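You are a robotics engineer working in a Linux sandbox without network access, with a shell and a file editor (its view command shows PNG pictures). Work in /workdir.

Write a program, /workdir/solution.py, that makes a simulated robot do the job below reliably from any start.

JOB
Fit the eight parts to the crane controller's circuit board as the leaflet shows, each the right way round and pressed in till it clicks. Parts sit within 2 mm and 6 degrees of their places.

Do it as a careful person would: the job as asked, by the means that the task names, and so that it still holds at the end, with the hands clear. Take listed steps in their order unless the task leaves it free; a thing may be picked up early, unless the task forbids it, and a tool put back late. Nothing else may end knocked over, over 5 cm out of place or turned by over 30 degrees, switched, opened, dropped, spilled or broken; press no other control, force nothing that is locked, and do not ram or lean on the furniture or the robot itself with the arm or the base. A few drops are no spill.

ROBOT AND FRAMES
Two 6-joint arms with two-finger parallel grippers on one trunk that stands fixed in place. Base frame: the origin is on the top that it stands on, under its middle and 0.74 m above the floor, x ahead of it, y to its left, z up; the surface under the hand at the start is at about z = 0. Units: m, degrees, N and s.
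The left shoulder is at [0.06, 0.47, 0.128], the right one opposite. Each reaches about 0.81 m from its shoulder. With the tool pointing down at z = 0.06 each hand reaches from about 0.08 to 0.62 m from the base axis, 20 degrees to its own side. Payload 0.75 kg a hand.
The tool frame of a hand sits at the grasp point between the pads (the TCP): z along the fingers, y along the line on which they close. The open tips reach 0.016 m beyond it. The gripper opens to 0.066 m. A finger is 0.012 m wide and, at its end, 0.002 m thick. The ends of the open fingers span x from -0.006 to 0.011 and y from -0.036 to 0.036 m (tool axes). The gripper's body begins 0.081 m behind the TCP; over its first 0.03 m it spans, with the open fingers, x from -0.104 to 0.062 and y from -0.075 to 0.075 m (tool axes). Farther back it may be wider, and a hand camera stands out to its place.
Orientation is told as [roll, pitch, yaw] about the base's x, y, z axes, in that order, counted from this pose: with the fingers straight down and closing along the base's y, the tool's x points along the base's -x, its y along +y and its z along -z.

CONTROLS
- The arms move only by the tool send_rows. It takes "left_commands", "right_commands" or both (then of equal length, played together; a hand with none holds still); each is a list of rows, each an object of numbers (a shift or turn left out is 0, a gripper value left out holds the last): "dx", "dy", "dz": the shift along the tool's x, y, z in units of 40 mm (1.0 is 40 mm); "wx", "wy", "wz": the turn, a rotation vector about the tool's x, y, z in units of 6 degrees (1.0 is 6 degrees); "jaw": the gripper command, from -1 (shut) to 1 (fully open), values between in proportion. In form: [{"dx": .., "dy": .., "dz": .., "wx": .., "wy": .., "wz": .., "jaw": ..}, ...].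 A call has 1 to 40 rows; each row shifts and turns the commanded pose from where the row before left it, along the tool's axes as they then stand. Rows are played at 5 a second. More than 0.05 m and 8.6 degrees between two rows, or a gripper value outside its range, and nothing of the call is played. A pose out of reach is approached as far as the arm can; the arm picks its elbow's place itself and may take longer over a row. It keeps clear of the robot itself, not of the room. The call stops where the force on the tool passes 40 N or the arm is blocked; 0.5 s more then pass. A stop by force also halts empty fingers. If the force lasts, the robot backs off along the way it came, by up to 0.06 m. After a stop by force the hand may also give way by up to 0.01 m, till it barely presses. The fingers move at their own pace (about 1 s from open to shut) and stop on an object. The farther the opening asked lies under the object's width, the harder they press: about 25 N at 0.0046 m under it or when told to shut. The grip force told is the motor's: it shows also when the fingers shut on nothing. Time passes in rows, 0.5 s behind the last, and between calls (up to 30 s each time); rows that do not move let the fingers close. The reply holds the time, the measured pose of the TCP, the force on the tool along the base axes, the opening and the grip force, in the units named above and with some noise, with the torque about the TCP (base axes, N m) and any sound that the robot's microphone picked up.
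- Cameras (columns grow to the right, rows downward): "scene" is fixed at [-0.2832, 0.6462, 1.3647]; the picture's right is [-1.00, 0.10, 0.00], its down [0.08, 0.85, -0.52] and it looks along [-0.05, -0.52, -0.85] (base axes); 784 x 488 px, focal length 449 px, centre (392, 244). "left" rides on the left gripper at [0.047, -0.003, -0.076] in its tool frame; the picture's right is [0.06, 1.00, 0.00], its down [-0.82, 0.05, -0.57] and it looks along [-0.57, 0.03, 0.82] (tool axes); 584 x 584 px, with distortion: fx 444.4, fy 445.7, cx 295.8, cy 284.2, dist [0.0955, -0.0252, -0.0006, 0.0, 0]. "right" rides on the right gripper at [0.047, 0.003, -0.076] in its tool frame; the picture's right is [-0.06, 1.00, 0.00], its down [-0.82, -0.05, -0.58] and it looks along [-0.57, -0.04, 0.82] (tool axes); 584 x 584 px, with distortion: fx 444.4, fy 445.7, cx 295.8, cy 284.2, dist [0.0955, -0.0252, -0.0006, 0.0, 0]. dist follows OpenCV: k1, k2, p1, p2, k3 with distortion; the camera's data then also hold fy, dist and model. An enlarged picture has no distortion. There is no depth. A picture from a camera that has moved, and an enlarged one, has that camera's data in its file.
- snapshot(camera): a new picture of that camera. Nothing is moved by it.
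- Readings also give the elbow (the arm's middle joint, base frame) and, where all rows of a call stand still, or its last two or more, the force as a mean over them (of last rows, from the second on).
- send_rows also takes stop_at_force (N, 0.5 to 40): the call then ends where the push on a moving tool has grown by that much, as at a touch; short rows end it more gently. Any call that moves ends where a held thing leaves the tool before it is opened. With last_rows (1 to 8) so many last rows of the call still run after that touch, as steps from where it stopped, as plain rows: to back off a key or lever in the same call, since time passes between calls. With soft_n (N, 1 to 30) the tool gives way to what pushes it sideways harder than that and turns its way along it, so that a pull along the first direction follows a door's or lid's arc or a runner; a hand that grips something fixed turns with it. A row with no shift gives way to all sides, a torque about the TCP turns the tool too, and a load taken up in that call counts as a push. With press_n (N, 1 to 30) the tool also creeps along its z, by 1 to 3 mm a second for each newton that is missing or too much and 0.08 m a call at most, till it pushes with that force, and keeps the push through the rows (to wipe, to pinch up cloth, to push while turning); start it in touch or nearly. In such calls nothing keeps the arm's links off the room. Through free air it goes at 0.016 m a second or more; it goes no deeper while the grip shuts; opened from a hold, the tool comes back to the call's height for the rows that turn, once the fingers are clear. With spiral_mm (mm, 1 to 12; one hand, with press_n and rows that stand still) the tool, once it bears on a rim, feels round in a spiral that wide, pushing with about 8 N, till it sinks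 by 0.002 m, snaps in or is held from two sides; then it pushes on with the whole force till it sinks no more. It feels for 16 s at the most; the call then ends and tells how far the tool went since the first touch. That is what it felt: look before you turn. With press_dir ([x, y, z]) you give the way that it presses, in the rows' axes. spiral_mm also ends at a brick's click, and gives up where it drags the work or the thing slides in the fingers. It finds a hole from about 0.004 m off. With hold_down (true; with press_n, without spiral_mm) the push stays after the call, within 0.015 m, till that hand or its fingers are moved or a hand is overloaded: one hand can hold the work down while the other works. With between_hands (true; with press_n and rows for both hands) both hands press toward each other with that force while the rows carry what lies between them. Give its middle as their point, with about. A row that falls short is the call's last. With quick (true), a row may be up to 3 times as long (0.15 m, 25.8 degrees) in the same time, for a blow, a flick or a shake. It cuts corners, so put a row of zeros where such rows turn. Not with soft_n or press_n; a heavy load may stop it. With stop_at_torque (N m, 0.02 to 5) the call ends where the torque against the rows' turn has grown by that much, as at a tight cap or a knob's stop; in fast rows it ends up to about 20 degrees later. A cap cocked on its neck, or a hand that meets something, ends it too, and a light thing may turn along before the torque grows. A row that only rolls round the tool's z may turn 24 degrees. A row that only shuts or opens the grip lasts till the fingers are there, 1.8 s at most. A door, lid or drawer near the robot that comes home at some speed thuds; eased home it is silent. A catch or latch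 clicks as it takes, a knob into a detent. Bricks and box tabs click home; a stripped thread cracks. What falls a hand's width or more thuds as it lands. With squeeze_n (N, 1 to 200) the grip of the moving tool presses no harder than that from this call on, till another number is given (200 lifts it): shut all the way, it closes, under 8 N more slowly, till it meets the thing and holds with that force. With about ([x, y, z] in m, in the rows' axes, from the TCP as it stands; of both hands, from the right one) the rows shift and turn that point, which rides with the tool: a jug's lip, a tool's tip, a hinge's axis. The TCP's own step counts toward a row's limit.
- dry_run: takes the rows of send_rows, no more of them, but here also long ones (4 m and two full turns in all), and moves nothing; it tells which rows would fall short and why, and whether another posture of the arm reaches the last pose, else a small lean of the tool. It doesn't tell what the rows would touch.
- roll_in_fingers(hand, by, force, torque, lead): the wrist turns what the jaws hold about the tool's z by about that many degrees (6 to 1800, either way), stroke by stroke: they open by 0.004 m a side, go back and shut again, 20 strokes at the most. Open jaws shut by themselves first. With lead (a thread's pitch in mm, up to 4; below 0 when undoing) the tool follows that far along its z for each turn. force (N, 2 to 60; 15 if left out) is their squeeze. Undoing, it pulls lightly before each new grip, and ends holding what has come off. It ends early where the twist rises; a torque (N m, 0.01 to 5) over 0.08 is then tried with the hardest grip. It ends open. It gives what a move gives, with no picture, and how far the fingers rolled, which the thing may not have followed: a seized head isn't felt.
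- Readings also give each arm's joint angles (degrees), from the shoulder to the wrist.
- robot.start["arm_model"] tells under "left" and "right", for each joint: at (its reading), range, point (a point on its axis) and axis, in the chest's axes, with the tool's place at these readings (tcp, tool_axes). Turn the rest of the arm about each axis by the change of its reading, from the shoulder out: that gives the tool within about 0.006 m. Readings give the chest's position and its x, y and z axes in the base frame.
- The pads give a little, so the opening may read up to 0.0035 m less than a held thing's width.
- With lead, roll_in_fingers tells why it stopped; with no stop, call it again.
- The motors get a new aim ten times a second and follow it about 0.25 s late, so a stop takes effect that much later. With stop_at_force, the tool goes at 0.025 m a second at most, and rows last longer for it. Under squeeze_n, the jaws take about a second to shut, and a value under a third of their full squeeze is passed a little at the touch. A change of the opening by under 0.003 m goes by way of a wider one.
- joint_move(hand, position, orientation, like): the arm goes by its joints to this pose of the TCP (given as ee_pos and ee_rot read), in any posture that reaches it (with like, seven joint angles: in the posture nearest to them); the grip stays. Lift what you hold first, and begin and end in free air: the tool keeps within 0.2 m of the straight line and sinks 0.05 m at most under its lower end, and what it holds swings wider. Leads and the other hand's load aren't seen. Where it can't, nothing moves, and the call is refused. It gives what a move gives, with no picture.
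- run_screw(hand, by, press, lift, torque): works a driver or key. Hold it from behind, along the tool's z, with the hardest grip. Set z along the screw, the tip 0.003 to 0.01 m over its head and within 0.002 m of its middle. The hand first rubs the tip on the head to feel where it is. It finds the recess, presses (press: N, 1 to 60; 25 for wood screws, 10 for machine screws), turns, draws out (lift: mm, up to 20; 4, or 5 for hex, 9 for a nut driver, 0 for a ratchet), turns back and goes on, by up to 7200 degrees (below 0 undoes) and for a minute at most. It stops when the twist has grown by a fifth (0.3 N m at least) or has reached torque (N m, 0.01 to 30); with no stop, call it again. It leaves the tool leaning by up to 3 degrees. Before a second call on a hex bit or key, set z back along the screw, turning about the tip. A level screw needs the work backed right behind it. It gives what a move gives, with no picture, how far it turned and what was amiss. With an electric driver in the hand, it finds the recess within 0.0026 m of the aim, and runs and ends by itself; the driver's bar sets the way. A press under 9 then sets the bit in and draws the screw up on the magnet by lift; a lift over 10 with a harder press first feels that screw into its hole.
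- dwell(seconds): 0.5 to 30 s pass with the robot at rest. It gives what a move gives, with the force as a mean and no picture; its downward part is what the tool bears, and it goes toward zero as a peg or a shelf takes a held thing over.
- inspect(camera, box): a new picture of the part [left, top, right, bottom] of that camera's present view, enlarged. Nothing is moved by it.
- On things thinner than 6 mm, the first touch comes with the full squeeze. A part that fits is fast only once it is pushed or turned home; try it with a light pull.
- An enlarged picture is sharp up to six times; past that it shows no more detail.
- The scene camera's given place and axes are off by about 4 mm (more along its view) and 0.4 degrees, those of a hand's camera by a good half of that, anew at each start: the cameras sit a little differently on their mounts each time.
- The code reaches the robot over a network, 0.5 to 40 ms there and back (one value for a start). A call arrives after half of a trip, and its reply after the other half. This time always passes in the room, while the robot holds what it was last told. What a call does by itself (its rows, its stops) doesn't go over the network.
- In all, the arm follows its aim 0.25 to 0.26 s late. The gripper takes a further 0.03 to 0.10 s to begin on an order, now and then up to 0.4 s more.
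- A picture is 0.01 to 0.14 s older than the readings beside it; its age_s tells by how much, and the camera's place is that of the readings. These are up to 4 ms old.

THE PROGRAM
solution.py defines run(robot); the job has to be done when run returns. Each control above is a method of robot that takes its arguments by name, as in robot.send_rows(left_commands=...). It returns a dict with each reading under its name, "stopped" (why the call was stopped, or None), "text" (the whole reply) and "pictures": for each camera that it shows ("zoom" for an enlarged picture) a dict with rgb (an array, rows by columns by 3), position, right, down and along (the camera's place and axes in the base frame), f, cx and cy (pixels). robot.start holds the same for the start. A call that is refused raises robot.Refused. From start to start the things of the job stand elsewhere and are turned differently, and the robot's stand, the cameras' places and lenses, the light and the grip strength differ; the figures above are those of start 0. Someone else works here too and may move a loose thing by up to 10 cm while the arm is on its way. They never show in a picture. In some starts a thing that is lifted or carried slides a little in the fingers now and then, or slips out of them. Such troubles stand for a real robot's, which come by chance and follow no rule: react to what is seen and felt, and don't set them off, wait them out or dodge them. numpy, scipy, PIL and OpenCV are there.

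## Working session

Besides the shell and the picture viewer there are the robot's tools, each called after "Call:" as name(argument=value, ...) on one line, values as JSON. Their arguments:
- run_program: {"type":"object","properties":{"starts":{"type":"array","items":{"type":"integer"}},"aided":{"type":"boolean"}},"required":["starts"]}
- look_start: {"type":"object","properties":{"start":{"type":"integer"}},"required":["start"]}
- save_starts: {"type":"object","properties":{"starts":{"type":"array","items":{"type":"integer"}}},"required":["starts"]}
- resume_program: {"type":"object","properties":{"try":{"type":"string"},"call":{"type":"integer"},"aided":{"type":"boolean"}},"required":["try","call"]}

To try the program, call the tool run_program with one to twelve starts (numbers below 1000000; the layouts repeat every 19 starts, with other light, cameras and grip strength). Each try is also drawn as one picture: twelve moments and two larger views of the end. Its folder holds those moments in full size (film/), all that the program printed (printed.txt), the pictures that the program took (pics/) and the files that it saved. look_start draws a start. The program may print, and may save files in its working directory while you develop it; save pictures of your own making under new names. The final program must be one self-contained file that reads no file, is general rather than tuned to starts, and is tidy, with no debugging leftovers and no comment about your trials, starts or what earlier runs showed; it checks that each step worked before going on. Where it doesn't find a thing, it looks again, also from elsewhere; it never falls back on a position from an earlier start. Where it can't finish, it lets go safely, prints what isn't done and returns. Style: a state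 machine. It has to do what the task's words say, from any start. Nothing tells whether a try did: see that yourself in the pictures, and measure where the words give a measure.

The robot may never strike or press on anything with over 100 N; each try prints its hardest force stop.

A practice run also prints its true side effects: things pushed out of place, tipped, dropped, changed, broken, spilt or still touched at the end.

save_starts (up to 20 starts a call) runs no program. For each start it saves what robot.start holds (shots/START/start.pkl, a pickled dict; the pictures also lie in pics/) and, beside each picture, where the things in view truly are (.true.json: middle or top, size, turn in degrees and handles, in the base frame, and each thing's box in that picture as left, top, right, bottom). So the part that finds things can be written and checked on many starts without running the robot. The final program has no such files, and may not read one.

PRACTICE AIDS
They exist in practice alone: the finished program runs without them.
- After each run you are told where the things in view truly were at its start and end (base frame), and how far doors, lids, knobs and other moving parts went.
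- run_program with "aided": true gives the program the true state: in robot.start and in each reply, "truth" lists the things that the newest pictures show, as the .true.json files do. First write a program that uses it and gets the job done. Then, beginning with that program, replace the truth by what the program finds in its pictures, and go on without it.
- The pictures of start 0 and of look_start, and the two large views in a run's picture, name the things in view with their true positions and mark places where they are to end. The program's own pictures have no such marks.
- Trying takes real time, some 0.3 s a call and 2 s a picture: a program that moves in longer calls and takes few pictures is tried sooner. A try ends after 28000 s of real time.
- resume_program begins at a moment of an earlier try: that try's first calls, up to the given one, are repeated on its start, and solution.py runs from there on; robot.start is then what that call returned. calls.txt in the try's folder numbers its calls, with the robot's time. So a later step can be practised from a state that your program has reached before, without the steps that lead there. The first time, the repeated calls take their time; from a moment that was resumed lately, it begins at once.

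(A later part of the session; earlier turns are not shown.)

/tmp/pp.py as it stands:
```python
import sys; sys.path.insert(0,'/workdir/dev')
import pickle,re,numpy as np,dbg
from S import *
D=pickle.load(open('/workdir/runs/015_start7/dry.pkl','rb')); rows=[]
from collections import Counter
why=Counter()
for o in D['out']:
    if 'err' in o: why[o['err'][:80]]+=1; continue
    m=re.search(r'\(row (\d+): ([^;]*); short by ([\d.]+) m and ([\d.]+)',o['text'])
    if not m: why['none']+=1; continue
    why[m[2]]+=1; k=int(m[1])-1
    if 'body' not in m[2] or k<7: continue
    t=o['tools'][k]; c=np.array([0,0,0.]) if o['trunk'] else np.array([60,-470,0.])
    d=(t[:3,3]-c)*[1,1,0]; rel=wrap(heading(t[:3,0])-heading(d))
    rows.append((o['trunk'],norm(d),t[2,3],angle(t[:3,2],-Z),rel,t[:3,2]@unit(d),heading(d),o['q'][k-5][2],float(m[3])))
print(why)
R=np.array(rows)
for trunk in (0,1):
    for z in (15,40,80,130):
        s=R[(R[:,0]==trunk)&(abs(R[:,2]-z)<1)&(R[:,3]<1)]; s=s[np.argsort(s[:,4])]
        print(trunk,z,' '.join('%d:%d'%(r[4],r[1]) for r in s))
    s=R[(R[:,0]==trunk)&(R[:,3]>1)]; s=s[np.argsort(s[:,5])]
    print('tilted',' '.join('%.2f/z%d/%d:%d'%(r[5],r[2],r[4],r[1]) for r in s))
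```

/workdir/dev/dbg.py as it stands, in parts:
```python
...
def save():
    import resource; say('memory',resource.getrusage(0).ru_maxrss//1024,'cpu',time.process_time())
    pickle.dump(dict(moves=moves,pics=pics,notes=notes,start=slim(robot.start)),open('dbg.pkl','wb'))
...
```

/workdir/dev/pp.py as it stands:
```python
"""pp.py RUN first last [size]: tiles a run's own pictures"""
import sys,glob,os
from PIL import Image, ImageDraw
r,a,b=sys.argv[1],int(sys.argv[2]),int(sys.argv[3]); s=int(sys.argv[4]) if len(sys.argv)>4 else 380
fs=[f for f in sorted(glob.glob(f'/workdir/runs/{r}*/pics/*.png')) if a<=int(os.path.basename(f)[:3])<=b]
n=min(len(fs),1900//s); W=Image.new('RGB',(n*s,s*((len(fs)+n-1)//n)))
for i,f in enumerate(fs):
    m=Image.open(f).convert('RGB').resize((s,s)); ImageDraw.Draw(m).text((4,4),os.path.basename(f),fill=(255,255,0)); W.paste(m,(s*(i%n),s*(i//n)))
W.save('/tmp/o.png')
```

View /tmp/o.png

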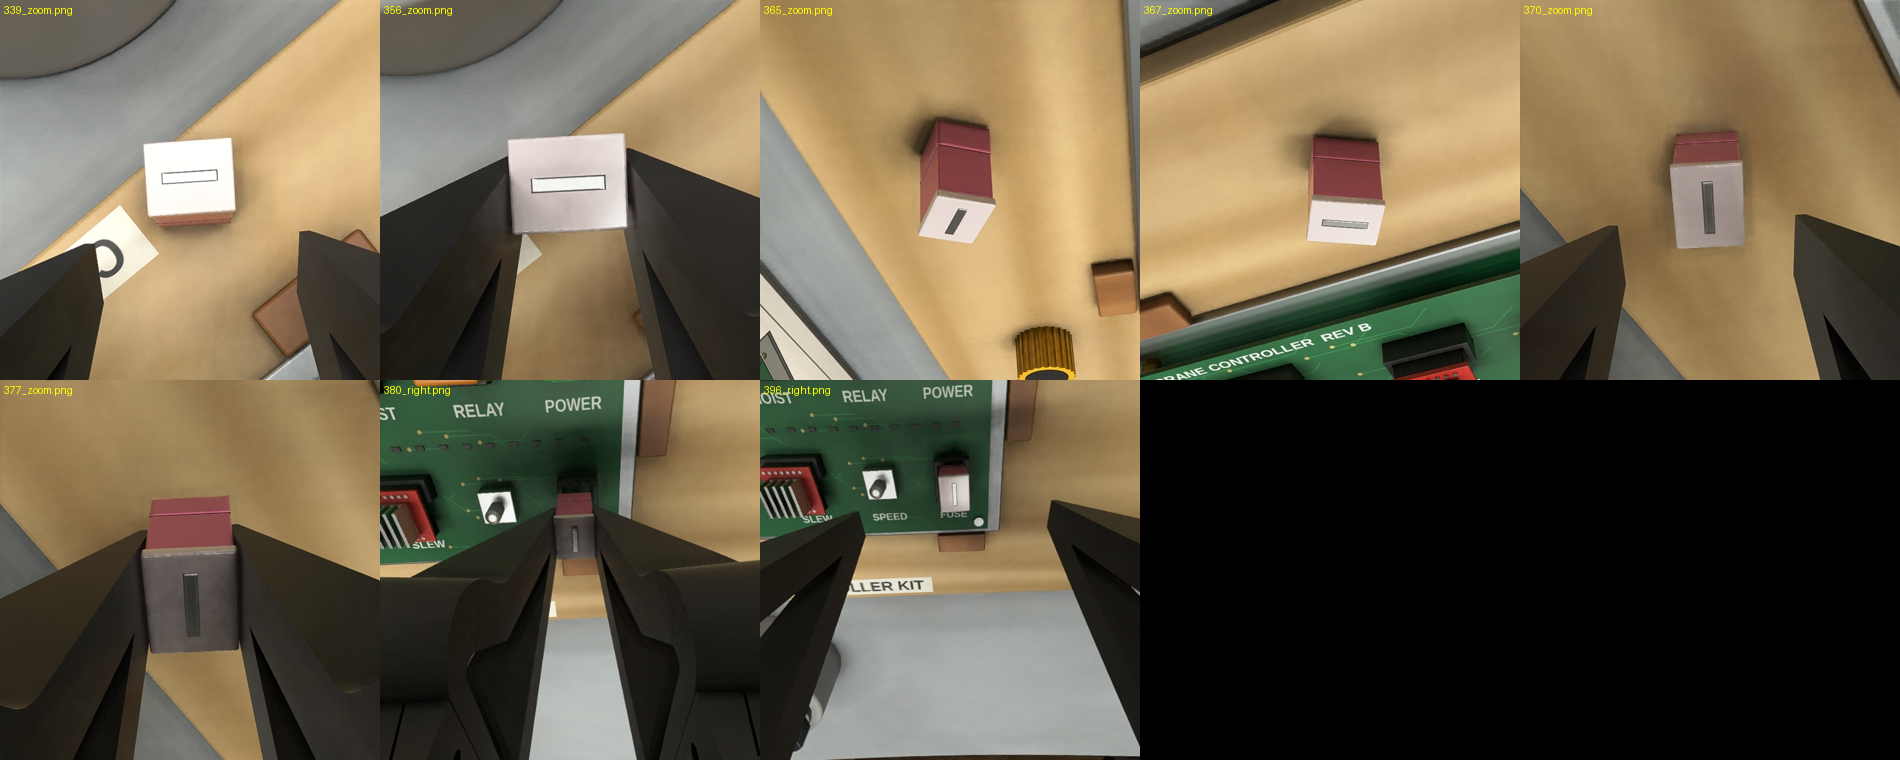

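```bash
cd /workdir; ls runs/045_start65/pics/*.png | sed 's/.*\///; s/.png//' | tr '\n' ' '; python dev/pp.py 045_start65 170 300 270
```

```text
000_left 000_right 000_scene 003_right 006_right 008_right 011_right 014_right 016_right 019_right 023_left 025_left 028_left 031_left 033_left 036_left 039_left 041_left 043_left 046_left 050_right 052_right 054_right 057_right 060_zoom 063_zoom 066_zoom 068_zoom 071_zoom 073_zoom 076_right 078_right 080_right 083_zoom 085_zoom 089_zoom 091_zoom 094_zoom 096_zoom 098_zoom 101_zoom 103_zoom 105_zoom 108_zoom 110_zoom 113_zoom 119_zoom 124_left 143_left 146_zoom 152_zoom 161_zoom 163_zoom 166_zoom 173_zoom 181_zoom 183_zoom 185_zoom 191_zoom 194_left 208_left 210_zoom 216_zoom 225_zoom 227_zoom 229_zoom 235_zoom 239_left 251_left 254_zoom 258_zoom 262_left 271_zoom 273_zoom 276_zoom 282_zoom 285_right 299_right 303_zoom 311_zoom 319_zoom 322_zoom 325_zoom 331_zoom 340_zoom 342_zoom 344_zoom 346_zoom 352_zoom 355_right 368_right 370_zoom 375_zoom 379_right 393_right 395_zoom 399_zoom 402_right 418_right 420_zoom 426_zoom 429_right 448_right 450_zoom 
```

View /tmp/o.png

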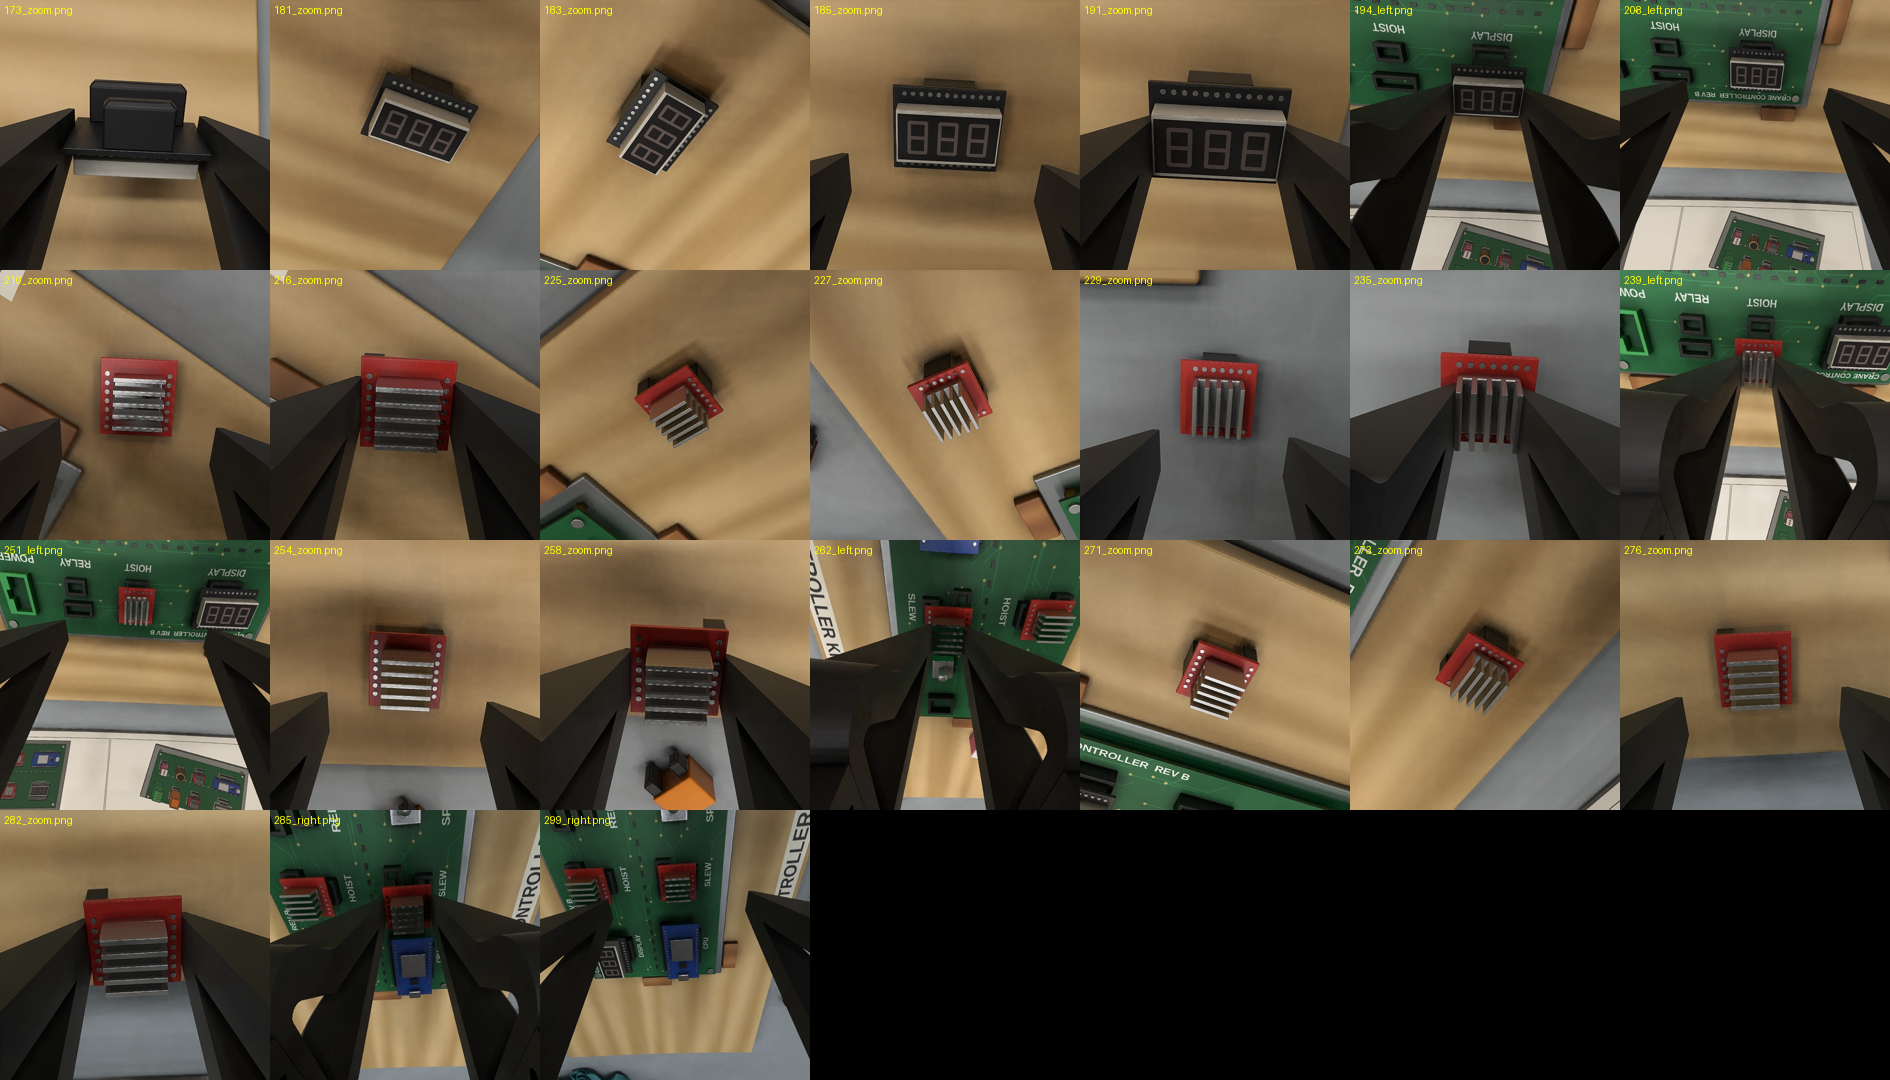

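```bash
cd /workdir; for r in runs/0[0-3]*; do rm -rf $r/pics $r/film; done; du -sh runs; cmp solution.py /tmp/solution_045.py && echo same
```

```text
3.0G	runs
same
```

Call:
run_program(starts=[77,78,79,80,81,82])

```text
start 77: the program ran to its end; ended at 663 s after 387 calls; force stops 0; side effects: none; picture: runs/047_start77/film.png
truly, at the start (base frame, m): processor module middle [0.36, 0.0, 0.008], turned -68.0 degrees; display module middle [0.034, 0.169, 0.01], turned 38.0 degrees; motor driver middle [0.154, 0.241, 0.012], turned -169.0 degrees; motor driver middle [0.213, 0.213, 0.026], turned 122.0 degrees; relay middle [0.301, -0.215, 0.027], turned 177.0 degrees; terminal plug middle [0.264, -0.197, 0.025], turned 52.0 degrees; speed knob middle [0.337, -0.077, 0.01], turned -85.0 degrees; circuit leaflet middle [0.479, -0.036, 0.133], turned -91.0 degrees; controller circuit board middle [0.188, -0.035, 0.028], turned -90.0 degrees; circuit kit board middle [0.2, -0.035, 0.009], turned -90.0 degrees; teal club t-shirt middle [0.301, 0.381, 0.038], its own corners (two of the hem, then the upper outer ends) [[0.219, 0.394, 0.002], [0.311, 0.408, 0.002], [0.32, 0.281, 0.001], [0.245, 0.457, 0.002]], the middle of its top edge [0.391, 0.322, 0.001], 16% lying open
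truly, at the end (base frame, m): processor module middle [0.161, 0.02, 0.033], turned -90.0 degrees; display module middle [0.215, 0.02, 0.035], turned -90.0 degrees; motor driver middle [0.162, -0.035, 0.037], turned -90.0 degrees; motor driver middle [0.216, -0.035, 0.037], turned -90.0 degrees; relay middle [0.216, -0.074, 0.039], turned -90.0 degrees; terminal plug middle [0.216, -0.107, 0.036], turned -89.0 degrees; cartridge fuse middle [0.162, -0.107, 0.036], turned -89.0 degrees; speed knob middle [0.162, -0.073, 0.04], turned -102.0 degrees; teal club t-shirt middle [0.301, 0.381, 0.038], its own corners (two of the hem, then the upper outer ends) [[0.219, 0.394, 0.002], [0.311, 0.408, 0.002], [0.32, 0.281, 0.001], [0.245, 0.457, 0.002]], the middle of its top edge [0.391, 0.322, 0.001], 16% lying open; teal club t-shirt middle [0.304, -0.506, 0.035], its own corners (two of the hem, then the upper outer ends) [[0.331, -0.55, 0.001], [0.293, -0.51, 0.001], [0.329, -0.396, 0.001], [0.338, -0.477, 0.001]], the middle of its top edge [0.323, -0.483, 0.066], 16% lying open; controller circuit board middle [0.188, -0.035, 0.028], turned -90.0 degrees; circuit kit board middle [0.2, -0.035, 0.009], turned -90.0 degrees; folded club t-shirt middle [-0.01, -0.713, 0.031], turned -89.0 degrees; folded club t-shirt middle [-0.001, -0.708, 0.01], turned -91.0 degrees
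Setback: the relay is not where it was
All eight parts are fitted.

start 78: the program ran to its end; ended at 636 s after 410 calls; force stops 0; side effects: none; picture: runs/047_start78/film.png
truly, at the start (base frame, m): processor module middle [0.154, 0.052, 0.022], turned 14.0 degrees; motor driver middle [0.195, 0.198, 0.012], turned -4.0 degrees; motor driver middle [0.245, 0.152, 0.026], turned 153.0 degrees; relay middle [0.31, -0.224, 0.027], turned 121.0 degrees; terminal plug middle [0.33, -0.308, 0.025], turned -136.0 degrees; cartridge fuse middle [0.354, -0.007, 0.025], turned -50.0 degrees; speed knob middle [0.103, -0.23, 0.008], turned 166.0 degrees; controller circuit board middle [0.238, -0.085, 0.028], turned -90.0 degrees; circuit kit board middle [0.25, -0.085, 0.009], turned -90.0 degrees; circuit leaflet middle [0.524, -0.037, 0.133], turned -89.0 degrees; teal club t-shirt middle [0.351, 0.331, 0.038], its own corners (two of the hem, then the upper outer ends) [[0.269, 0.344, 0.002], [0.361, 0.358, 0.002], [0.37, 0.231, 0.001], [0.295, 0.407, 0.002]], the middle of its top edge [0.441, 0.272, 0.001], 16% lying open
truly, at the end (base frame, m): processor module middle [0.212, -0.03, 0.033], turned -90.0 degrees; display module middle [0.266, -0.03, 0.035], turned -90.0 degrees; motor driver middle [0.266, -0.085, 0.037], turned -90.0 degrees; motor driver middle [0.212, -0.085, 0.037], turned -90.0 degrees; relay middle [0.266, -0.124, 0.039], turned -90.0 degrees; terminal plug middle [0.266, -0.157, 0.036], turned -90.0 degrees; cartridge fuse middle [0.212, -0.157, 0.036], turned 90.0 degrees; speed knob middle [0.212, -0.123, 0.04], turned -16.0 degrees; teal club t-shirt middle [0.351, 0.331, 0.038], its own corners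 (two of the hem, then the upper outer ends) [[0.269, 0.344, 0.002], [0.361, 0.358, 0.002], [0.37, 0.231, 0.001], [0.295, 0.407, 0.002]], the middle of its top edge [0.441, 0.272, 0.001], 16% lying open; teal club t-shirt middle [0.354, -0.556, 0.035], its own corners (two of the hem, then the upper outer ends) [[0.381, -0.6, 0.001], [0.343, -0.56, 0.001], [0.379, -0.446, 0.001], [0.388, -0.527, 0.001]], the middle of its top edge [0.373, -0.533, 0.066], 16% lying open; controller circuit board middle [0.238, -0.085, 0.028], turned -90.0 degrees; circuit kit board middle [0.25, -0.085, 0.009], turned -90.0 degrees; folded club t-shirt middle [0.04, -0.763, 0.031], turned -89.0 degrees
Setback: the relay is not where it was
All eight parts are fitted.

start 79: the program ran to its end; ended at 679 s after 422 calls; force stops 0; side effects: none; picture: runs/047_start79/film.png
truly, at the start (base frame, m): processor module middle [0.406, 0.067, 0.022], turned -21.0 degrees; display module middle [0.415, 0.233, 0.011], turned 117.0 degrees; motor driver middle [0.4, 0.018, 0.026], turned -177.0 degrees; motor driver middle [0.466, -0.122, 0.011], turned 67.0 degrees; relay middle [0.359, -0.221, 0.027], turned 156.0 degrees; terminal plug middle [0.253, -0.347, 0.011], turned -109.0 degrees; cartridge fuse middle [0.165, -0.218, 0.011], turned 87.0 degrees; speed knob middle [0.194, -0.334, 0.008], turned 61.0 degrees; controller circuit board middle [0.288, -0.035, 0.028], turned -90.0 degrees; circuit kit board middle [0.3, -0.035, 0.009], turned -90.0 degrees; circuit leaflet middle [0.576, -0.046, 0.133], turned -90.0 degrees; teal club t-shirt middle [0.401, 0.381, 0.038], its own corners (two of the hem, then the upper outer ends) [[0.319, 0.394,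 0.002], [0.411, 0.408, 0.002], [0.42, 0.281, 0.001], [0.345, 0.457, 0.002]], the middle of its top edge [0.491, 0.322, 0.001], 16% lying open; teal club t-shirt middle [0.404, -0.507, 0.035], its own corners (two of the hem, then the upper outer ends) [[0.43, -0.55, 0.001], [0.393, -0.51, 0.001], [0.429, -0.397, 0.001], [0.438, -0.477, 0.001]], the middle of its top edge [0.423, -0.483, 0.066], 16% lying open
truly, at the end (base frame, m): processor module middle [0.261, 0.02, 0.033], turned -90.0 degrees; display module middle [0.315, 0.02, 0.035], turned -91.0 degrees; motor driver middle [0.315, -0.035, 0.037], turned -90.0 degrees; motor driver middle [0.261, -0.035, 0.037], turned -90.0 degrees; relay middle [0.315, -0.074, 0.039], turned -90.0 degrees; terminal plug middle [0.315, -0.107, 0.036], turned -90.0 degrees; cartridge fuse middle [0.261, -0.107, 0.036], turned 89.0 degrees; speed knob middle [0.261, -0.073, 0.04], turned -15.0 degrees; teal club t-shirt middle [0.401, 0.381, 0.038], its own corners (two of the hem, then the upper outer ends) [[0.319, 0.394, 0.002], [0.411, 0.408, 0.002], [0.42, 0.281, 0.001], [0.345, 0.457, 0.002]], the middle of its top edge [0.491, 0.322, 0.001], 16% lying open; teal club t-shirt middle [0.404, -0.507, 0.035], its own corners (two of the hem, then the upper outer ends) [[0.43, -0.55, 0.001], [0.393, -0.51, 0.001], [0.429, -0.397, 0.001], [0.438, -0.477, 0.001]], the middle of its top edge [0.423, -0.483, 0.066], 16% lying open; folded club t-shirt middle [0.09, -0.713, 0.031], turned -89.0 degrees; folded club t-shirt middle [0.098, -0.708, 0.01], turned -91.0 degrees; controller circuit board middle [0.287, -0.035, 0.028], turned -90.0 degrees
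Setback: the motor driver is not where it was
All eight parts are fitted.

start 80: the program ran to its end; ended at 794 s after 479 calls; force stops 0; side effects: none; picture: runs/047_start80/film.png
truly, at the start (base frame, m): processor module middle [0.327, 0.238, 0.008], turned -178.0 degrees; display module middle [0.091, 0.001, 0.024], turned 70.0 degrees; motor driver middle [0.296, 0.048, 0.026], turned 55.0 degrees; motor driver middle [0.082, -0.117, 0.026], turned -39.0 degrees; relay middle [0.097, -0.314, 0.014], turned -148.0 degrees; terminal plug middle [0.162, -0.28, 0.025], turned 178.0 degrees; cartridge fuse middle [0.222, -0.321, 0.011], turned -27.0 degrees; speed knob middle [0.026, -0.16, 0.008], turned -42.0 degrees; circuit leaflet middle [0.474, -0.035, 0.133], turned -90.0 degrees; controller circuit board middle [0.188, -0.035, 0.028], turned -90.0 degrees; circuit kit board middle [0.2, -0.035, 0.009], turned -90.0 degrees; teal club t-shirt middle [0.304, -0.506, 0.035], its own corners (two of the hem, then the upper outer ends) [[0.331, -0.55, 0.001], [0.293, -0.51, 0.001], [0.329, -0.396, 0.001], [0.338, -0.477, 0.001]], the middle of its top edge [0.323, -0.483, 0.066], 16% lying open; teal club t-shirt middle [0.301, 0.381, 0.038], its own corners (two of the hem, then the upper outer ends) [[0.219, 0.394, 0.002], [0.311, 0.408, 0.002], [0.32, 0.281, 0.001], [0.245, 0.457, 0.002]], the middle of its top edge [0.391, 0.322, 0.001], 16% lying open
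truly, at the end (base frame, m): processor module middle [0.161, 0.02, 0.034], turned -90.0 degrees; display module middle [0.215, 0.019, 0.036], turned -90.0 degrees; motor driver middle [0.161, -0.035, 0.037], turned -90.0 degrees; motor driver middle [0.215, -0.035, 0.037], turned -90.0 degrees; relay middle [0.216, -0.074, 0.039], turned -90.0 degrees; terminal plug middle [0.216, -0.107, 0.036], turned -90.0 degrees; cartridge fuse middle [0.162, -0.107, 0.036], turned 91.0 degrees; speed knob middle [0.161, -0.073, 0.04], turned -110.0 degrees; teal club t-shirt middle [0.301, 0.381, 0.038], its own corners (two of the hem, then the upper outer ends) [[0.219, 0.394, 0.002], [0.311, 0.408, 0.002], [0.32, 0.281, 0.001], [0.245, 0.457, 0.002]], the middle of its top edge [0.391, 0.322, 0.001], 16% lying open; teal club t-shirt middle [0.304, -0.506, 0.035], its own corners (two of the hem, then the upper outer ends) [[0.331, -0.55, 0.001], [0.293, -0.51, 0.001], [0.329, -0.396, 0.001], [0.338, -0.477, 0.001]], the middle of its top edge [0.323, -0.483, 0.066], 16% lying open; controller circuit board middle [0.187, -0.035, 0.028], turned -90.0 degrees; folded club t-shirt middle [-0.01, -0.713, 0.031], turned -89.0 degrees; folded club t-shirt middle [-0.001, -0.708, 0.01], turned -91.0 degrees; circuit kit board middle [0.2, -0.035, 0.009], turned -90.0 degrees
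Setback: the left arm stopped in row 4 (left hand): the held thing left the tool
All eight parts are fitted.

start 81: the program ran to its end; ended at 527 s after 341 calls; force stops 0; side effects: none; picture: runs/047_start81/film.png
truly, at the start (base frame, m): processor module middle [0.3, -0.062, 0.022], turned -8.0 degrees; display module middle [0.357, 0.23, 0.01], turned 132.0 degrees; motor driver middle [0.341, 0.002, 0.012], turned -173.0 degrees; motor driver middle [0.171, 0.126, 0.026], turned -49.0 degrees; relay middle [0.282, -0.193, 0.027], turned -149.0 degrees; terminal plug middle [0.23, -0.336, 0.011], turned -27.0 degrees; speed knob middle [0.311, -0.114, 0.021], turned 59.0 degrees; circuit leaflet middle [0.476, -0.073, 0.133], turned -92.0 degrees; controller circuit board middle [0.188, -0.035, 0.028], turned -90.0 degrees; circuit kit board middle [0.2, -0.035, 0.009], turned -90.0 degrees; teal club t-shirt middle [0.304, -0.507, 0.035], its own corners (two of the hem, then the upper outer ends) [[0.33, -0.55, 0.001], [0.293, -0.51, 0.001], [0.329, -0.397, 0.001], [0.338, -0.477, 0.001]], the middle of its top edge [0.323, -0.483, 0.066], 16% lying open; teal club t-shirt middle [0.301, 0.381, 0.038], its own corners (two of the hem, then the upper outer ends) [[0.219, 0.394, 0.002], [0.311, 0.408, 0.002], [0.32, 0.281, 0.001], [0.245, 0.457, 0.002]], the middle of its top edge [0.391, 0.322, 0.001], 16% lying open
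truly, at the end (base frame, m): processor module middle [0.161, 0.019, 0.033], turned -90.0 degrees; display module middle [0.215, 0.02, 0.035], turned -90.0 degrees; motor driver middle [0.161, -0.036, 0.037], turned -90.0 degrees; motor driver middle [0.215, -0.036, 0.037], turned -90.0 degrees; relay middle [0.215, -0.074, 0.039], turned -90.0 degrees; terminal plug middle [0.215, -0.107, 0.036], turned -90.0 degrees; cartridge fuse middle [0.161, -0.108, 0.036], turned -90.0 degrees; speed knob middle [0.161, -0.074, 0.04], turned 162.0 degrees; teal club t-shirt middle [0.301, 0.381, 0.038], its own corners (two of the hem, then the upper outer ends) [[0.219, 0.394, 0.002], [0.311, 0.408, 0.002], [0.32, 0.281, 0.001], [0.245, 0.457, 0.002]], the middle of its top edge [0.391, 0.322, 0.001], 16% lying open; teal club t-shirt middle [0.304, -0.507, 0.035], its own corners (two of the hem, then the upper outer ends) [[0.33, -0.55, 0.001], [0.293, -0.51, 0.001], [0.329, -0.397, 0.001], [0.338, -0.477, 0.001]], the middle of its top edge [0.323, -0.483, 0.066], 16% lying open; folded club t-shirt middle [-0.01, -0.713, 0.031], turned -89.0 degrees; folded club t-shirt middle [-0.002, -0.708, 0.01], turned -91.0 degrees; controller circuit board middle [0.187, -0.036, 0.028], turned -90.0 degrees; circuit kit board middle [0.2, -0.035, 0.009], turned -90.0 degrees
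All eight parts are fitted.

start 82: the program ran to its end; ended at 640 s after 399 calls; force stops 0; side effects: none; picture: runs/047_start82/film.png
truly, at the start (base frame, m): processor module middle [0.251, 0.184, 0.009], turned -47.0 degrees; display module middle [0.178, 0.091, 0.024], turned 31.0 degrees; motor driver middle [0.193, -0.084, 0.026], turned 26.0 degrees; motor driver middle [0.414, 0.105, 0.026], turned 33.0 degrees; relay middle [0.182, -0.363, 0.009], turned -123.0 degrees; terminal plug middle [0.263, -0.353, 0.011], turned -158.0 degrees; cartridge fuse middle [0.271, 0.037, 0.025], turned 75.0 degrees; speed knob middle [0.195, 0.032, 0.021], turned -173.0 degrees; controller circuit board middle [0.288, -0.085, 0.028], turned -90.0 degrees; circuit leaflet middle [0.552, -0.039, 0.133], turned -90.0 degrees; circuit kit board middle [0.3, -0.085, 0.009], turned -90.0 degrees; teal club t-shirt middle [0.401, 0.331, 0.038], its own corners (two of the hem, then the upper outer ends) [[0.319, 0.344, 0.002], [0.411, 0.358, 0.002], [0.42, 0.231, 0.001], [0.345, 0.407, 0.002]], the middle of its top edge [0.491, 0.272, 0.001], 16% lying open; teal club t-shirt middle [0.404, -0.556, 0.035], its own corners (two of the hem, then the upper outer ends) [[0.431, -0.6, 0.001], [0.393, -0.56, 0.001], [0.429, -0.446, 0.001], [0.438, -0.527, 0.001]], the middle of its top edge [0.423, -0.533, 0.066], 16% lying open
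truly, at the end (base frame, m): processor module middle [0.262, -0.03, 0.033], turned -90.0 degrees; display module middle [0.316, -0.03, 0.035], turned -90.0 degrees; motor driver middle [0.262, -0.085, 0.037], turned -89.0 degrees; motor driver middle [0.316, -0.085, 0.037], turned -89.0 degrees; relay middle [0.316, -0.124, 0.039], turned -89.0 degrees; terminal plug middle [0.316, -0.157, 0.036], turned -89.0 degrees; cartridge fuse middle [0.262, -0.157, 0.036], turned 91.0 degrees; speed knob middle [0.262, -0.123, 0.04], turned 75.0 degrees; teal club t-shirt middle [0.401, 0.331, 0.038], its own corners (two of the hem, then the upper outer ends) [[0.319, 0.344, 0.002], [0.411, 0.358, 0.002], [0.42, 0.231, 0.001], [0.345, 0.407, 0.002]], the middle of its top edge [0.491, 0.272, 0.001], 16% lying open; teal club t-shirt middle [0.404, -0.556, 0.035], its own corners (two of the hem, then the upper outer ends) [[0.431, -0.6, 0.001], [0.393, -0.56, 0.001], [0.429, -0.446, 0.001], [0.438, -0.527, 0.001]], the middle of its top edge [0.423, -0.533, 0.066], 16% lying open; controller circuit board middle [0.288, -0.085, 0.028], turned -90.0 degrees; circuit kit board middle [0.3, -0.085, 0.009], turned -90.0 degrees; folded club t-shirt middle [0.09, -0.763, 0.031], turned -89.0 degrees; folded club t-shirt middle [0.099, -0.758, 0.01], turned -91.0 degrees
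All eight parts are fitted.
```

```bash
cd /workdir; cmp solution.py /tmp/solution_045.py && echo "solution unchanged"; for s in 77 78 79 80; do echo "== $s"; cat runs/047_start$s/printed.txt; ls runs/047_start$s/pics/*.png | sed 's/.*\///; s/.png//; s/_zoom/z/; s/_left/l/; s/_right/r/' | tr '\n' ' '; echo; done; python dev/pp.py 047_start80 100 260 270
```

```text
solution unchanged
== 77
Setback: the relay is not where it was
All eight parts are fitted.
000l 000r 000_scene 003r 006r 008r 011r 013r 016r 019r 023l 025l 028l 031l 033l 036l 039l 041l 043l 046l 050r 052r 054r 057r 060z 062z 065z 067z 070z 072z 075z 077z 080z 084z 086z 089z 091z 093z 096z 098z 101z 104z 115z 124z 126z 129z 138z 142l 155l 158z 162z 167l 186l 188z 195z 199l 214l 217z 227z 230l 244l 247z 251z 253z 255r 257r 259r 261z 263z 266z 268z 274z 277r 296r 298z 302z 306r 324r 328z 333z 343z 345z 348z 354z 360r 377r 379z 390z 397z 399z 401z 406z 410r 423r 425z 427z 
== 78
Setback: the relay is not where it was
All eight parts are fitted.
000l 000r 000_scene 004r 006r 009r 011r 014r 016r 019r 023l 025l 028l 030l 033l 035l 038l 040l 042l 045l 049r 051r 053r 056r 059z 061z 064z 066z 069z 071z 074z 077z 079z 082z 084z 088z 090z 093z 095z 097z 100z 102z 108z 111l 129l 132z 137z 146z 148z 151z 159z 168z 170z 173z 178z 181l 197l 200z 205z 212z 215z 218z 225z 228r 247r 250z 259z 266z 268z 272z 281z 284r 295r 299r 311r 314z 317z 319z 321r 323r 325r 327z 330z 332z 334z 338z 342r 358r 360z 366z 370r 388r 390z 398z 402r 420r 423z 428z 431r 449r 452z 
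== 79
Setback: the motor driver is not where it was
All eight parts are fitted.
000l 000r 000_scene 004r 006r 009r 011r 014r 016r 019r 023l 026l 028l 031l 033l 036l 038l 041l 043l 045l 049r 051r 054r 056r 059z 062z 065z 067z 070z 072z 075z 077z 080z 082z 085z 087z 090z 092z 094z 098z 100z 103z 105z 112z 117l 136l 139z 144z 152z 154z 156z 162z 165l 181l 183z 188z 195z 197z 201z 211z 215r 233r 235z 242z 250z 252z 255z 259z 261z 264r 266r 269r 271z 273z 275z 282z 290z 292z 294z 302z 312z 314z 317z 324z 328r 342r 344z 348z 351r 369r 371z 377z 381r 396r 398z 404z 407r 426r 428z 444z 447r 462r 465z 
== 80
Setback: the left arm stopped in row 4 (left hand): the held thing left the tool
All eight parts are fitted.
000l 000r 000_scene 004r 006r 009r 011r 014r 016r 019r 023l 025l 028l 031l 033l 036l 039l 041l 043l 046l 050r 052r 054r 057r 059z 062z 065z 068z 070z 073z 075z 078z 080z 083z 086z 088z 091z 093z 097z 099z 102l 104l 106l 108l 112r 114r 116r 119r 121z 123z 127z 129z 131z 138z 146z 148z 150z 156z 159l 174l 177z 185z 194z 196z 198z 207z 211l 215l 223l 225l 227l 229z 232z 234z 241z 249z 251z 255z 270z 278z 280z 282z 289z 293r 297r 314r 316z 327z 333r 351r 354z 366z 369l 383l 386z 395z 402z 405z 407z 409z 416z 420r 434r 436z 443z 446r 459r 462z 467z 471r 487r 489z 504z 508r 522r 525z 
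```

View /tmp/o.png

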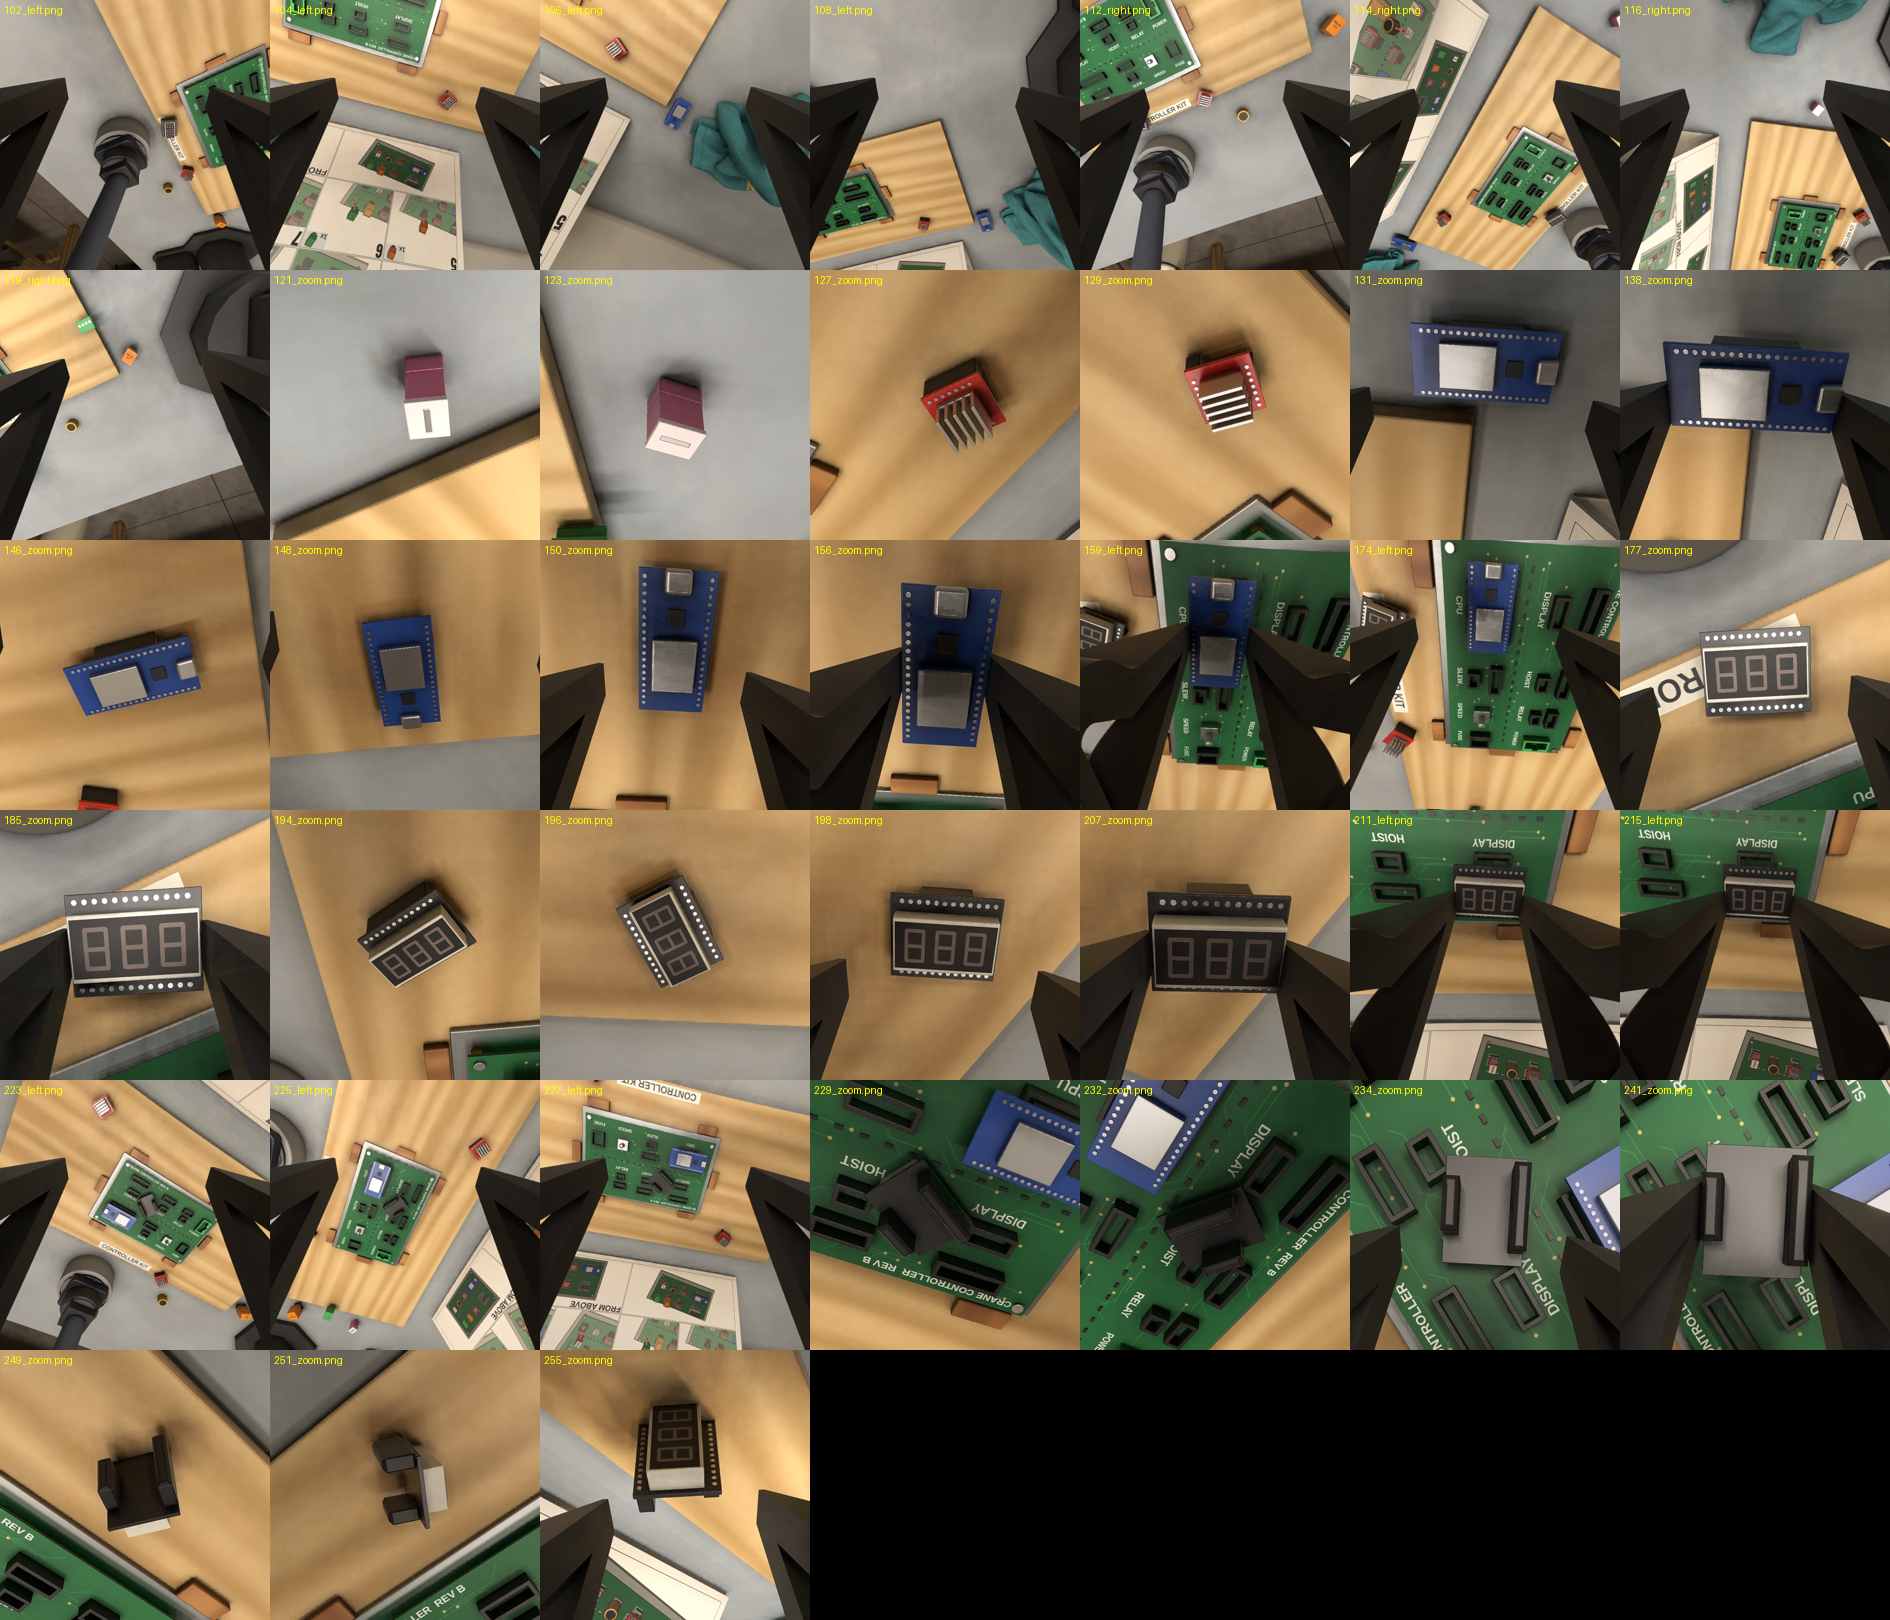

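```bash
cd /workdir; python - <<'EOF'
import glob,os
from PIL import Image, ImageDraw
rows={'047_start77':(247,263),'047_start78':(314,330),'047_start79':(255,273)}
s=230;W=Image.new('RGB',(8*s,3*s))
for j,(r,(a,b)) in enumerate(rows.items()):
    fs=[f for f in sorted(glob.glob(f'runs/{r}/pics/*.png')) if a<=int(os.path.basename(f)[:3])<=b][:8]
    for i,f in enumerate(fs):
        m=Image.open(f).convert('RGB').resize((s,s)); ImageDraw.Draw(m).text((4,4),r[-2:]+' '+os.path.basename(f),fill=(255,255,0)); W.paste(m,(s*i,s*j))
W.save('/tmp/o.png')
EOF
```

```text
(no output)
```

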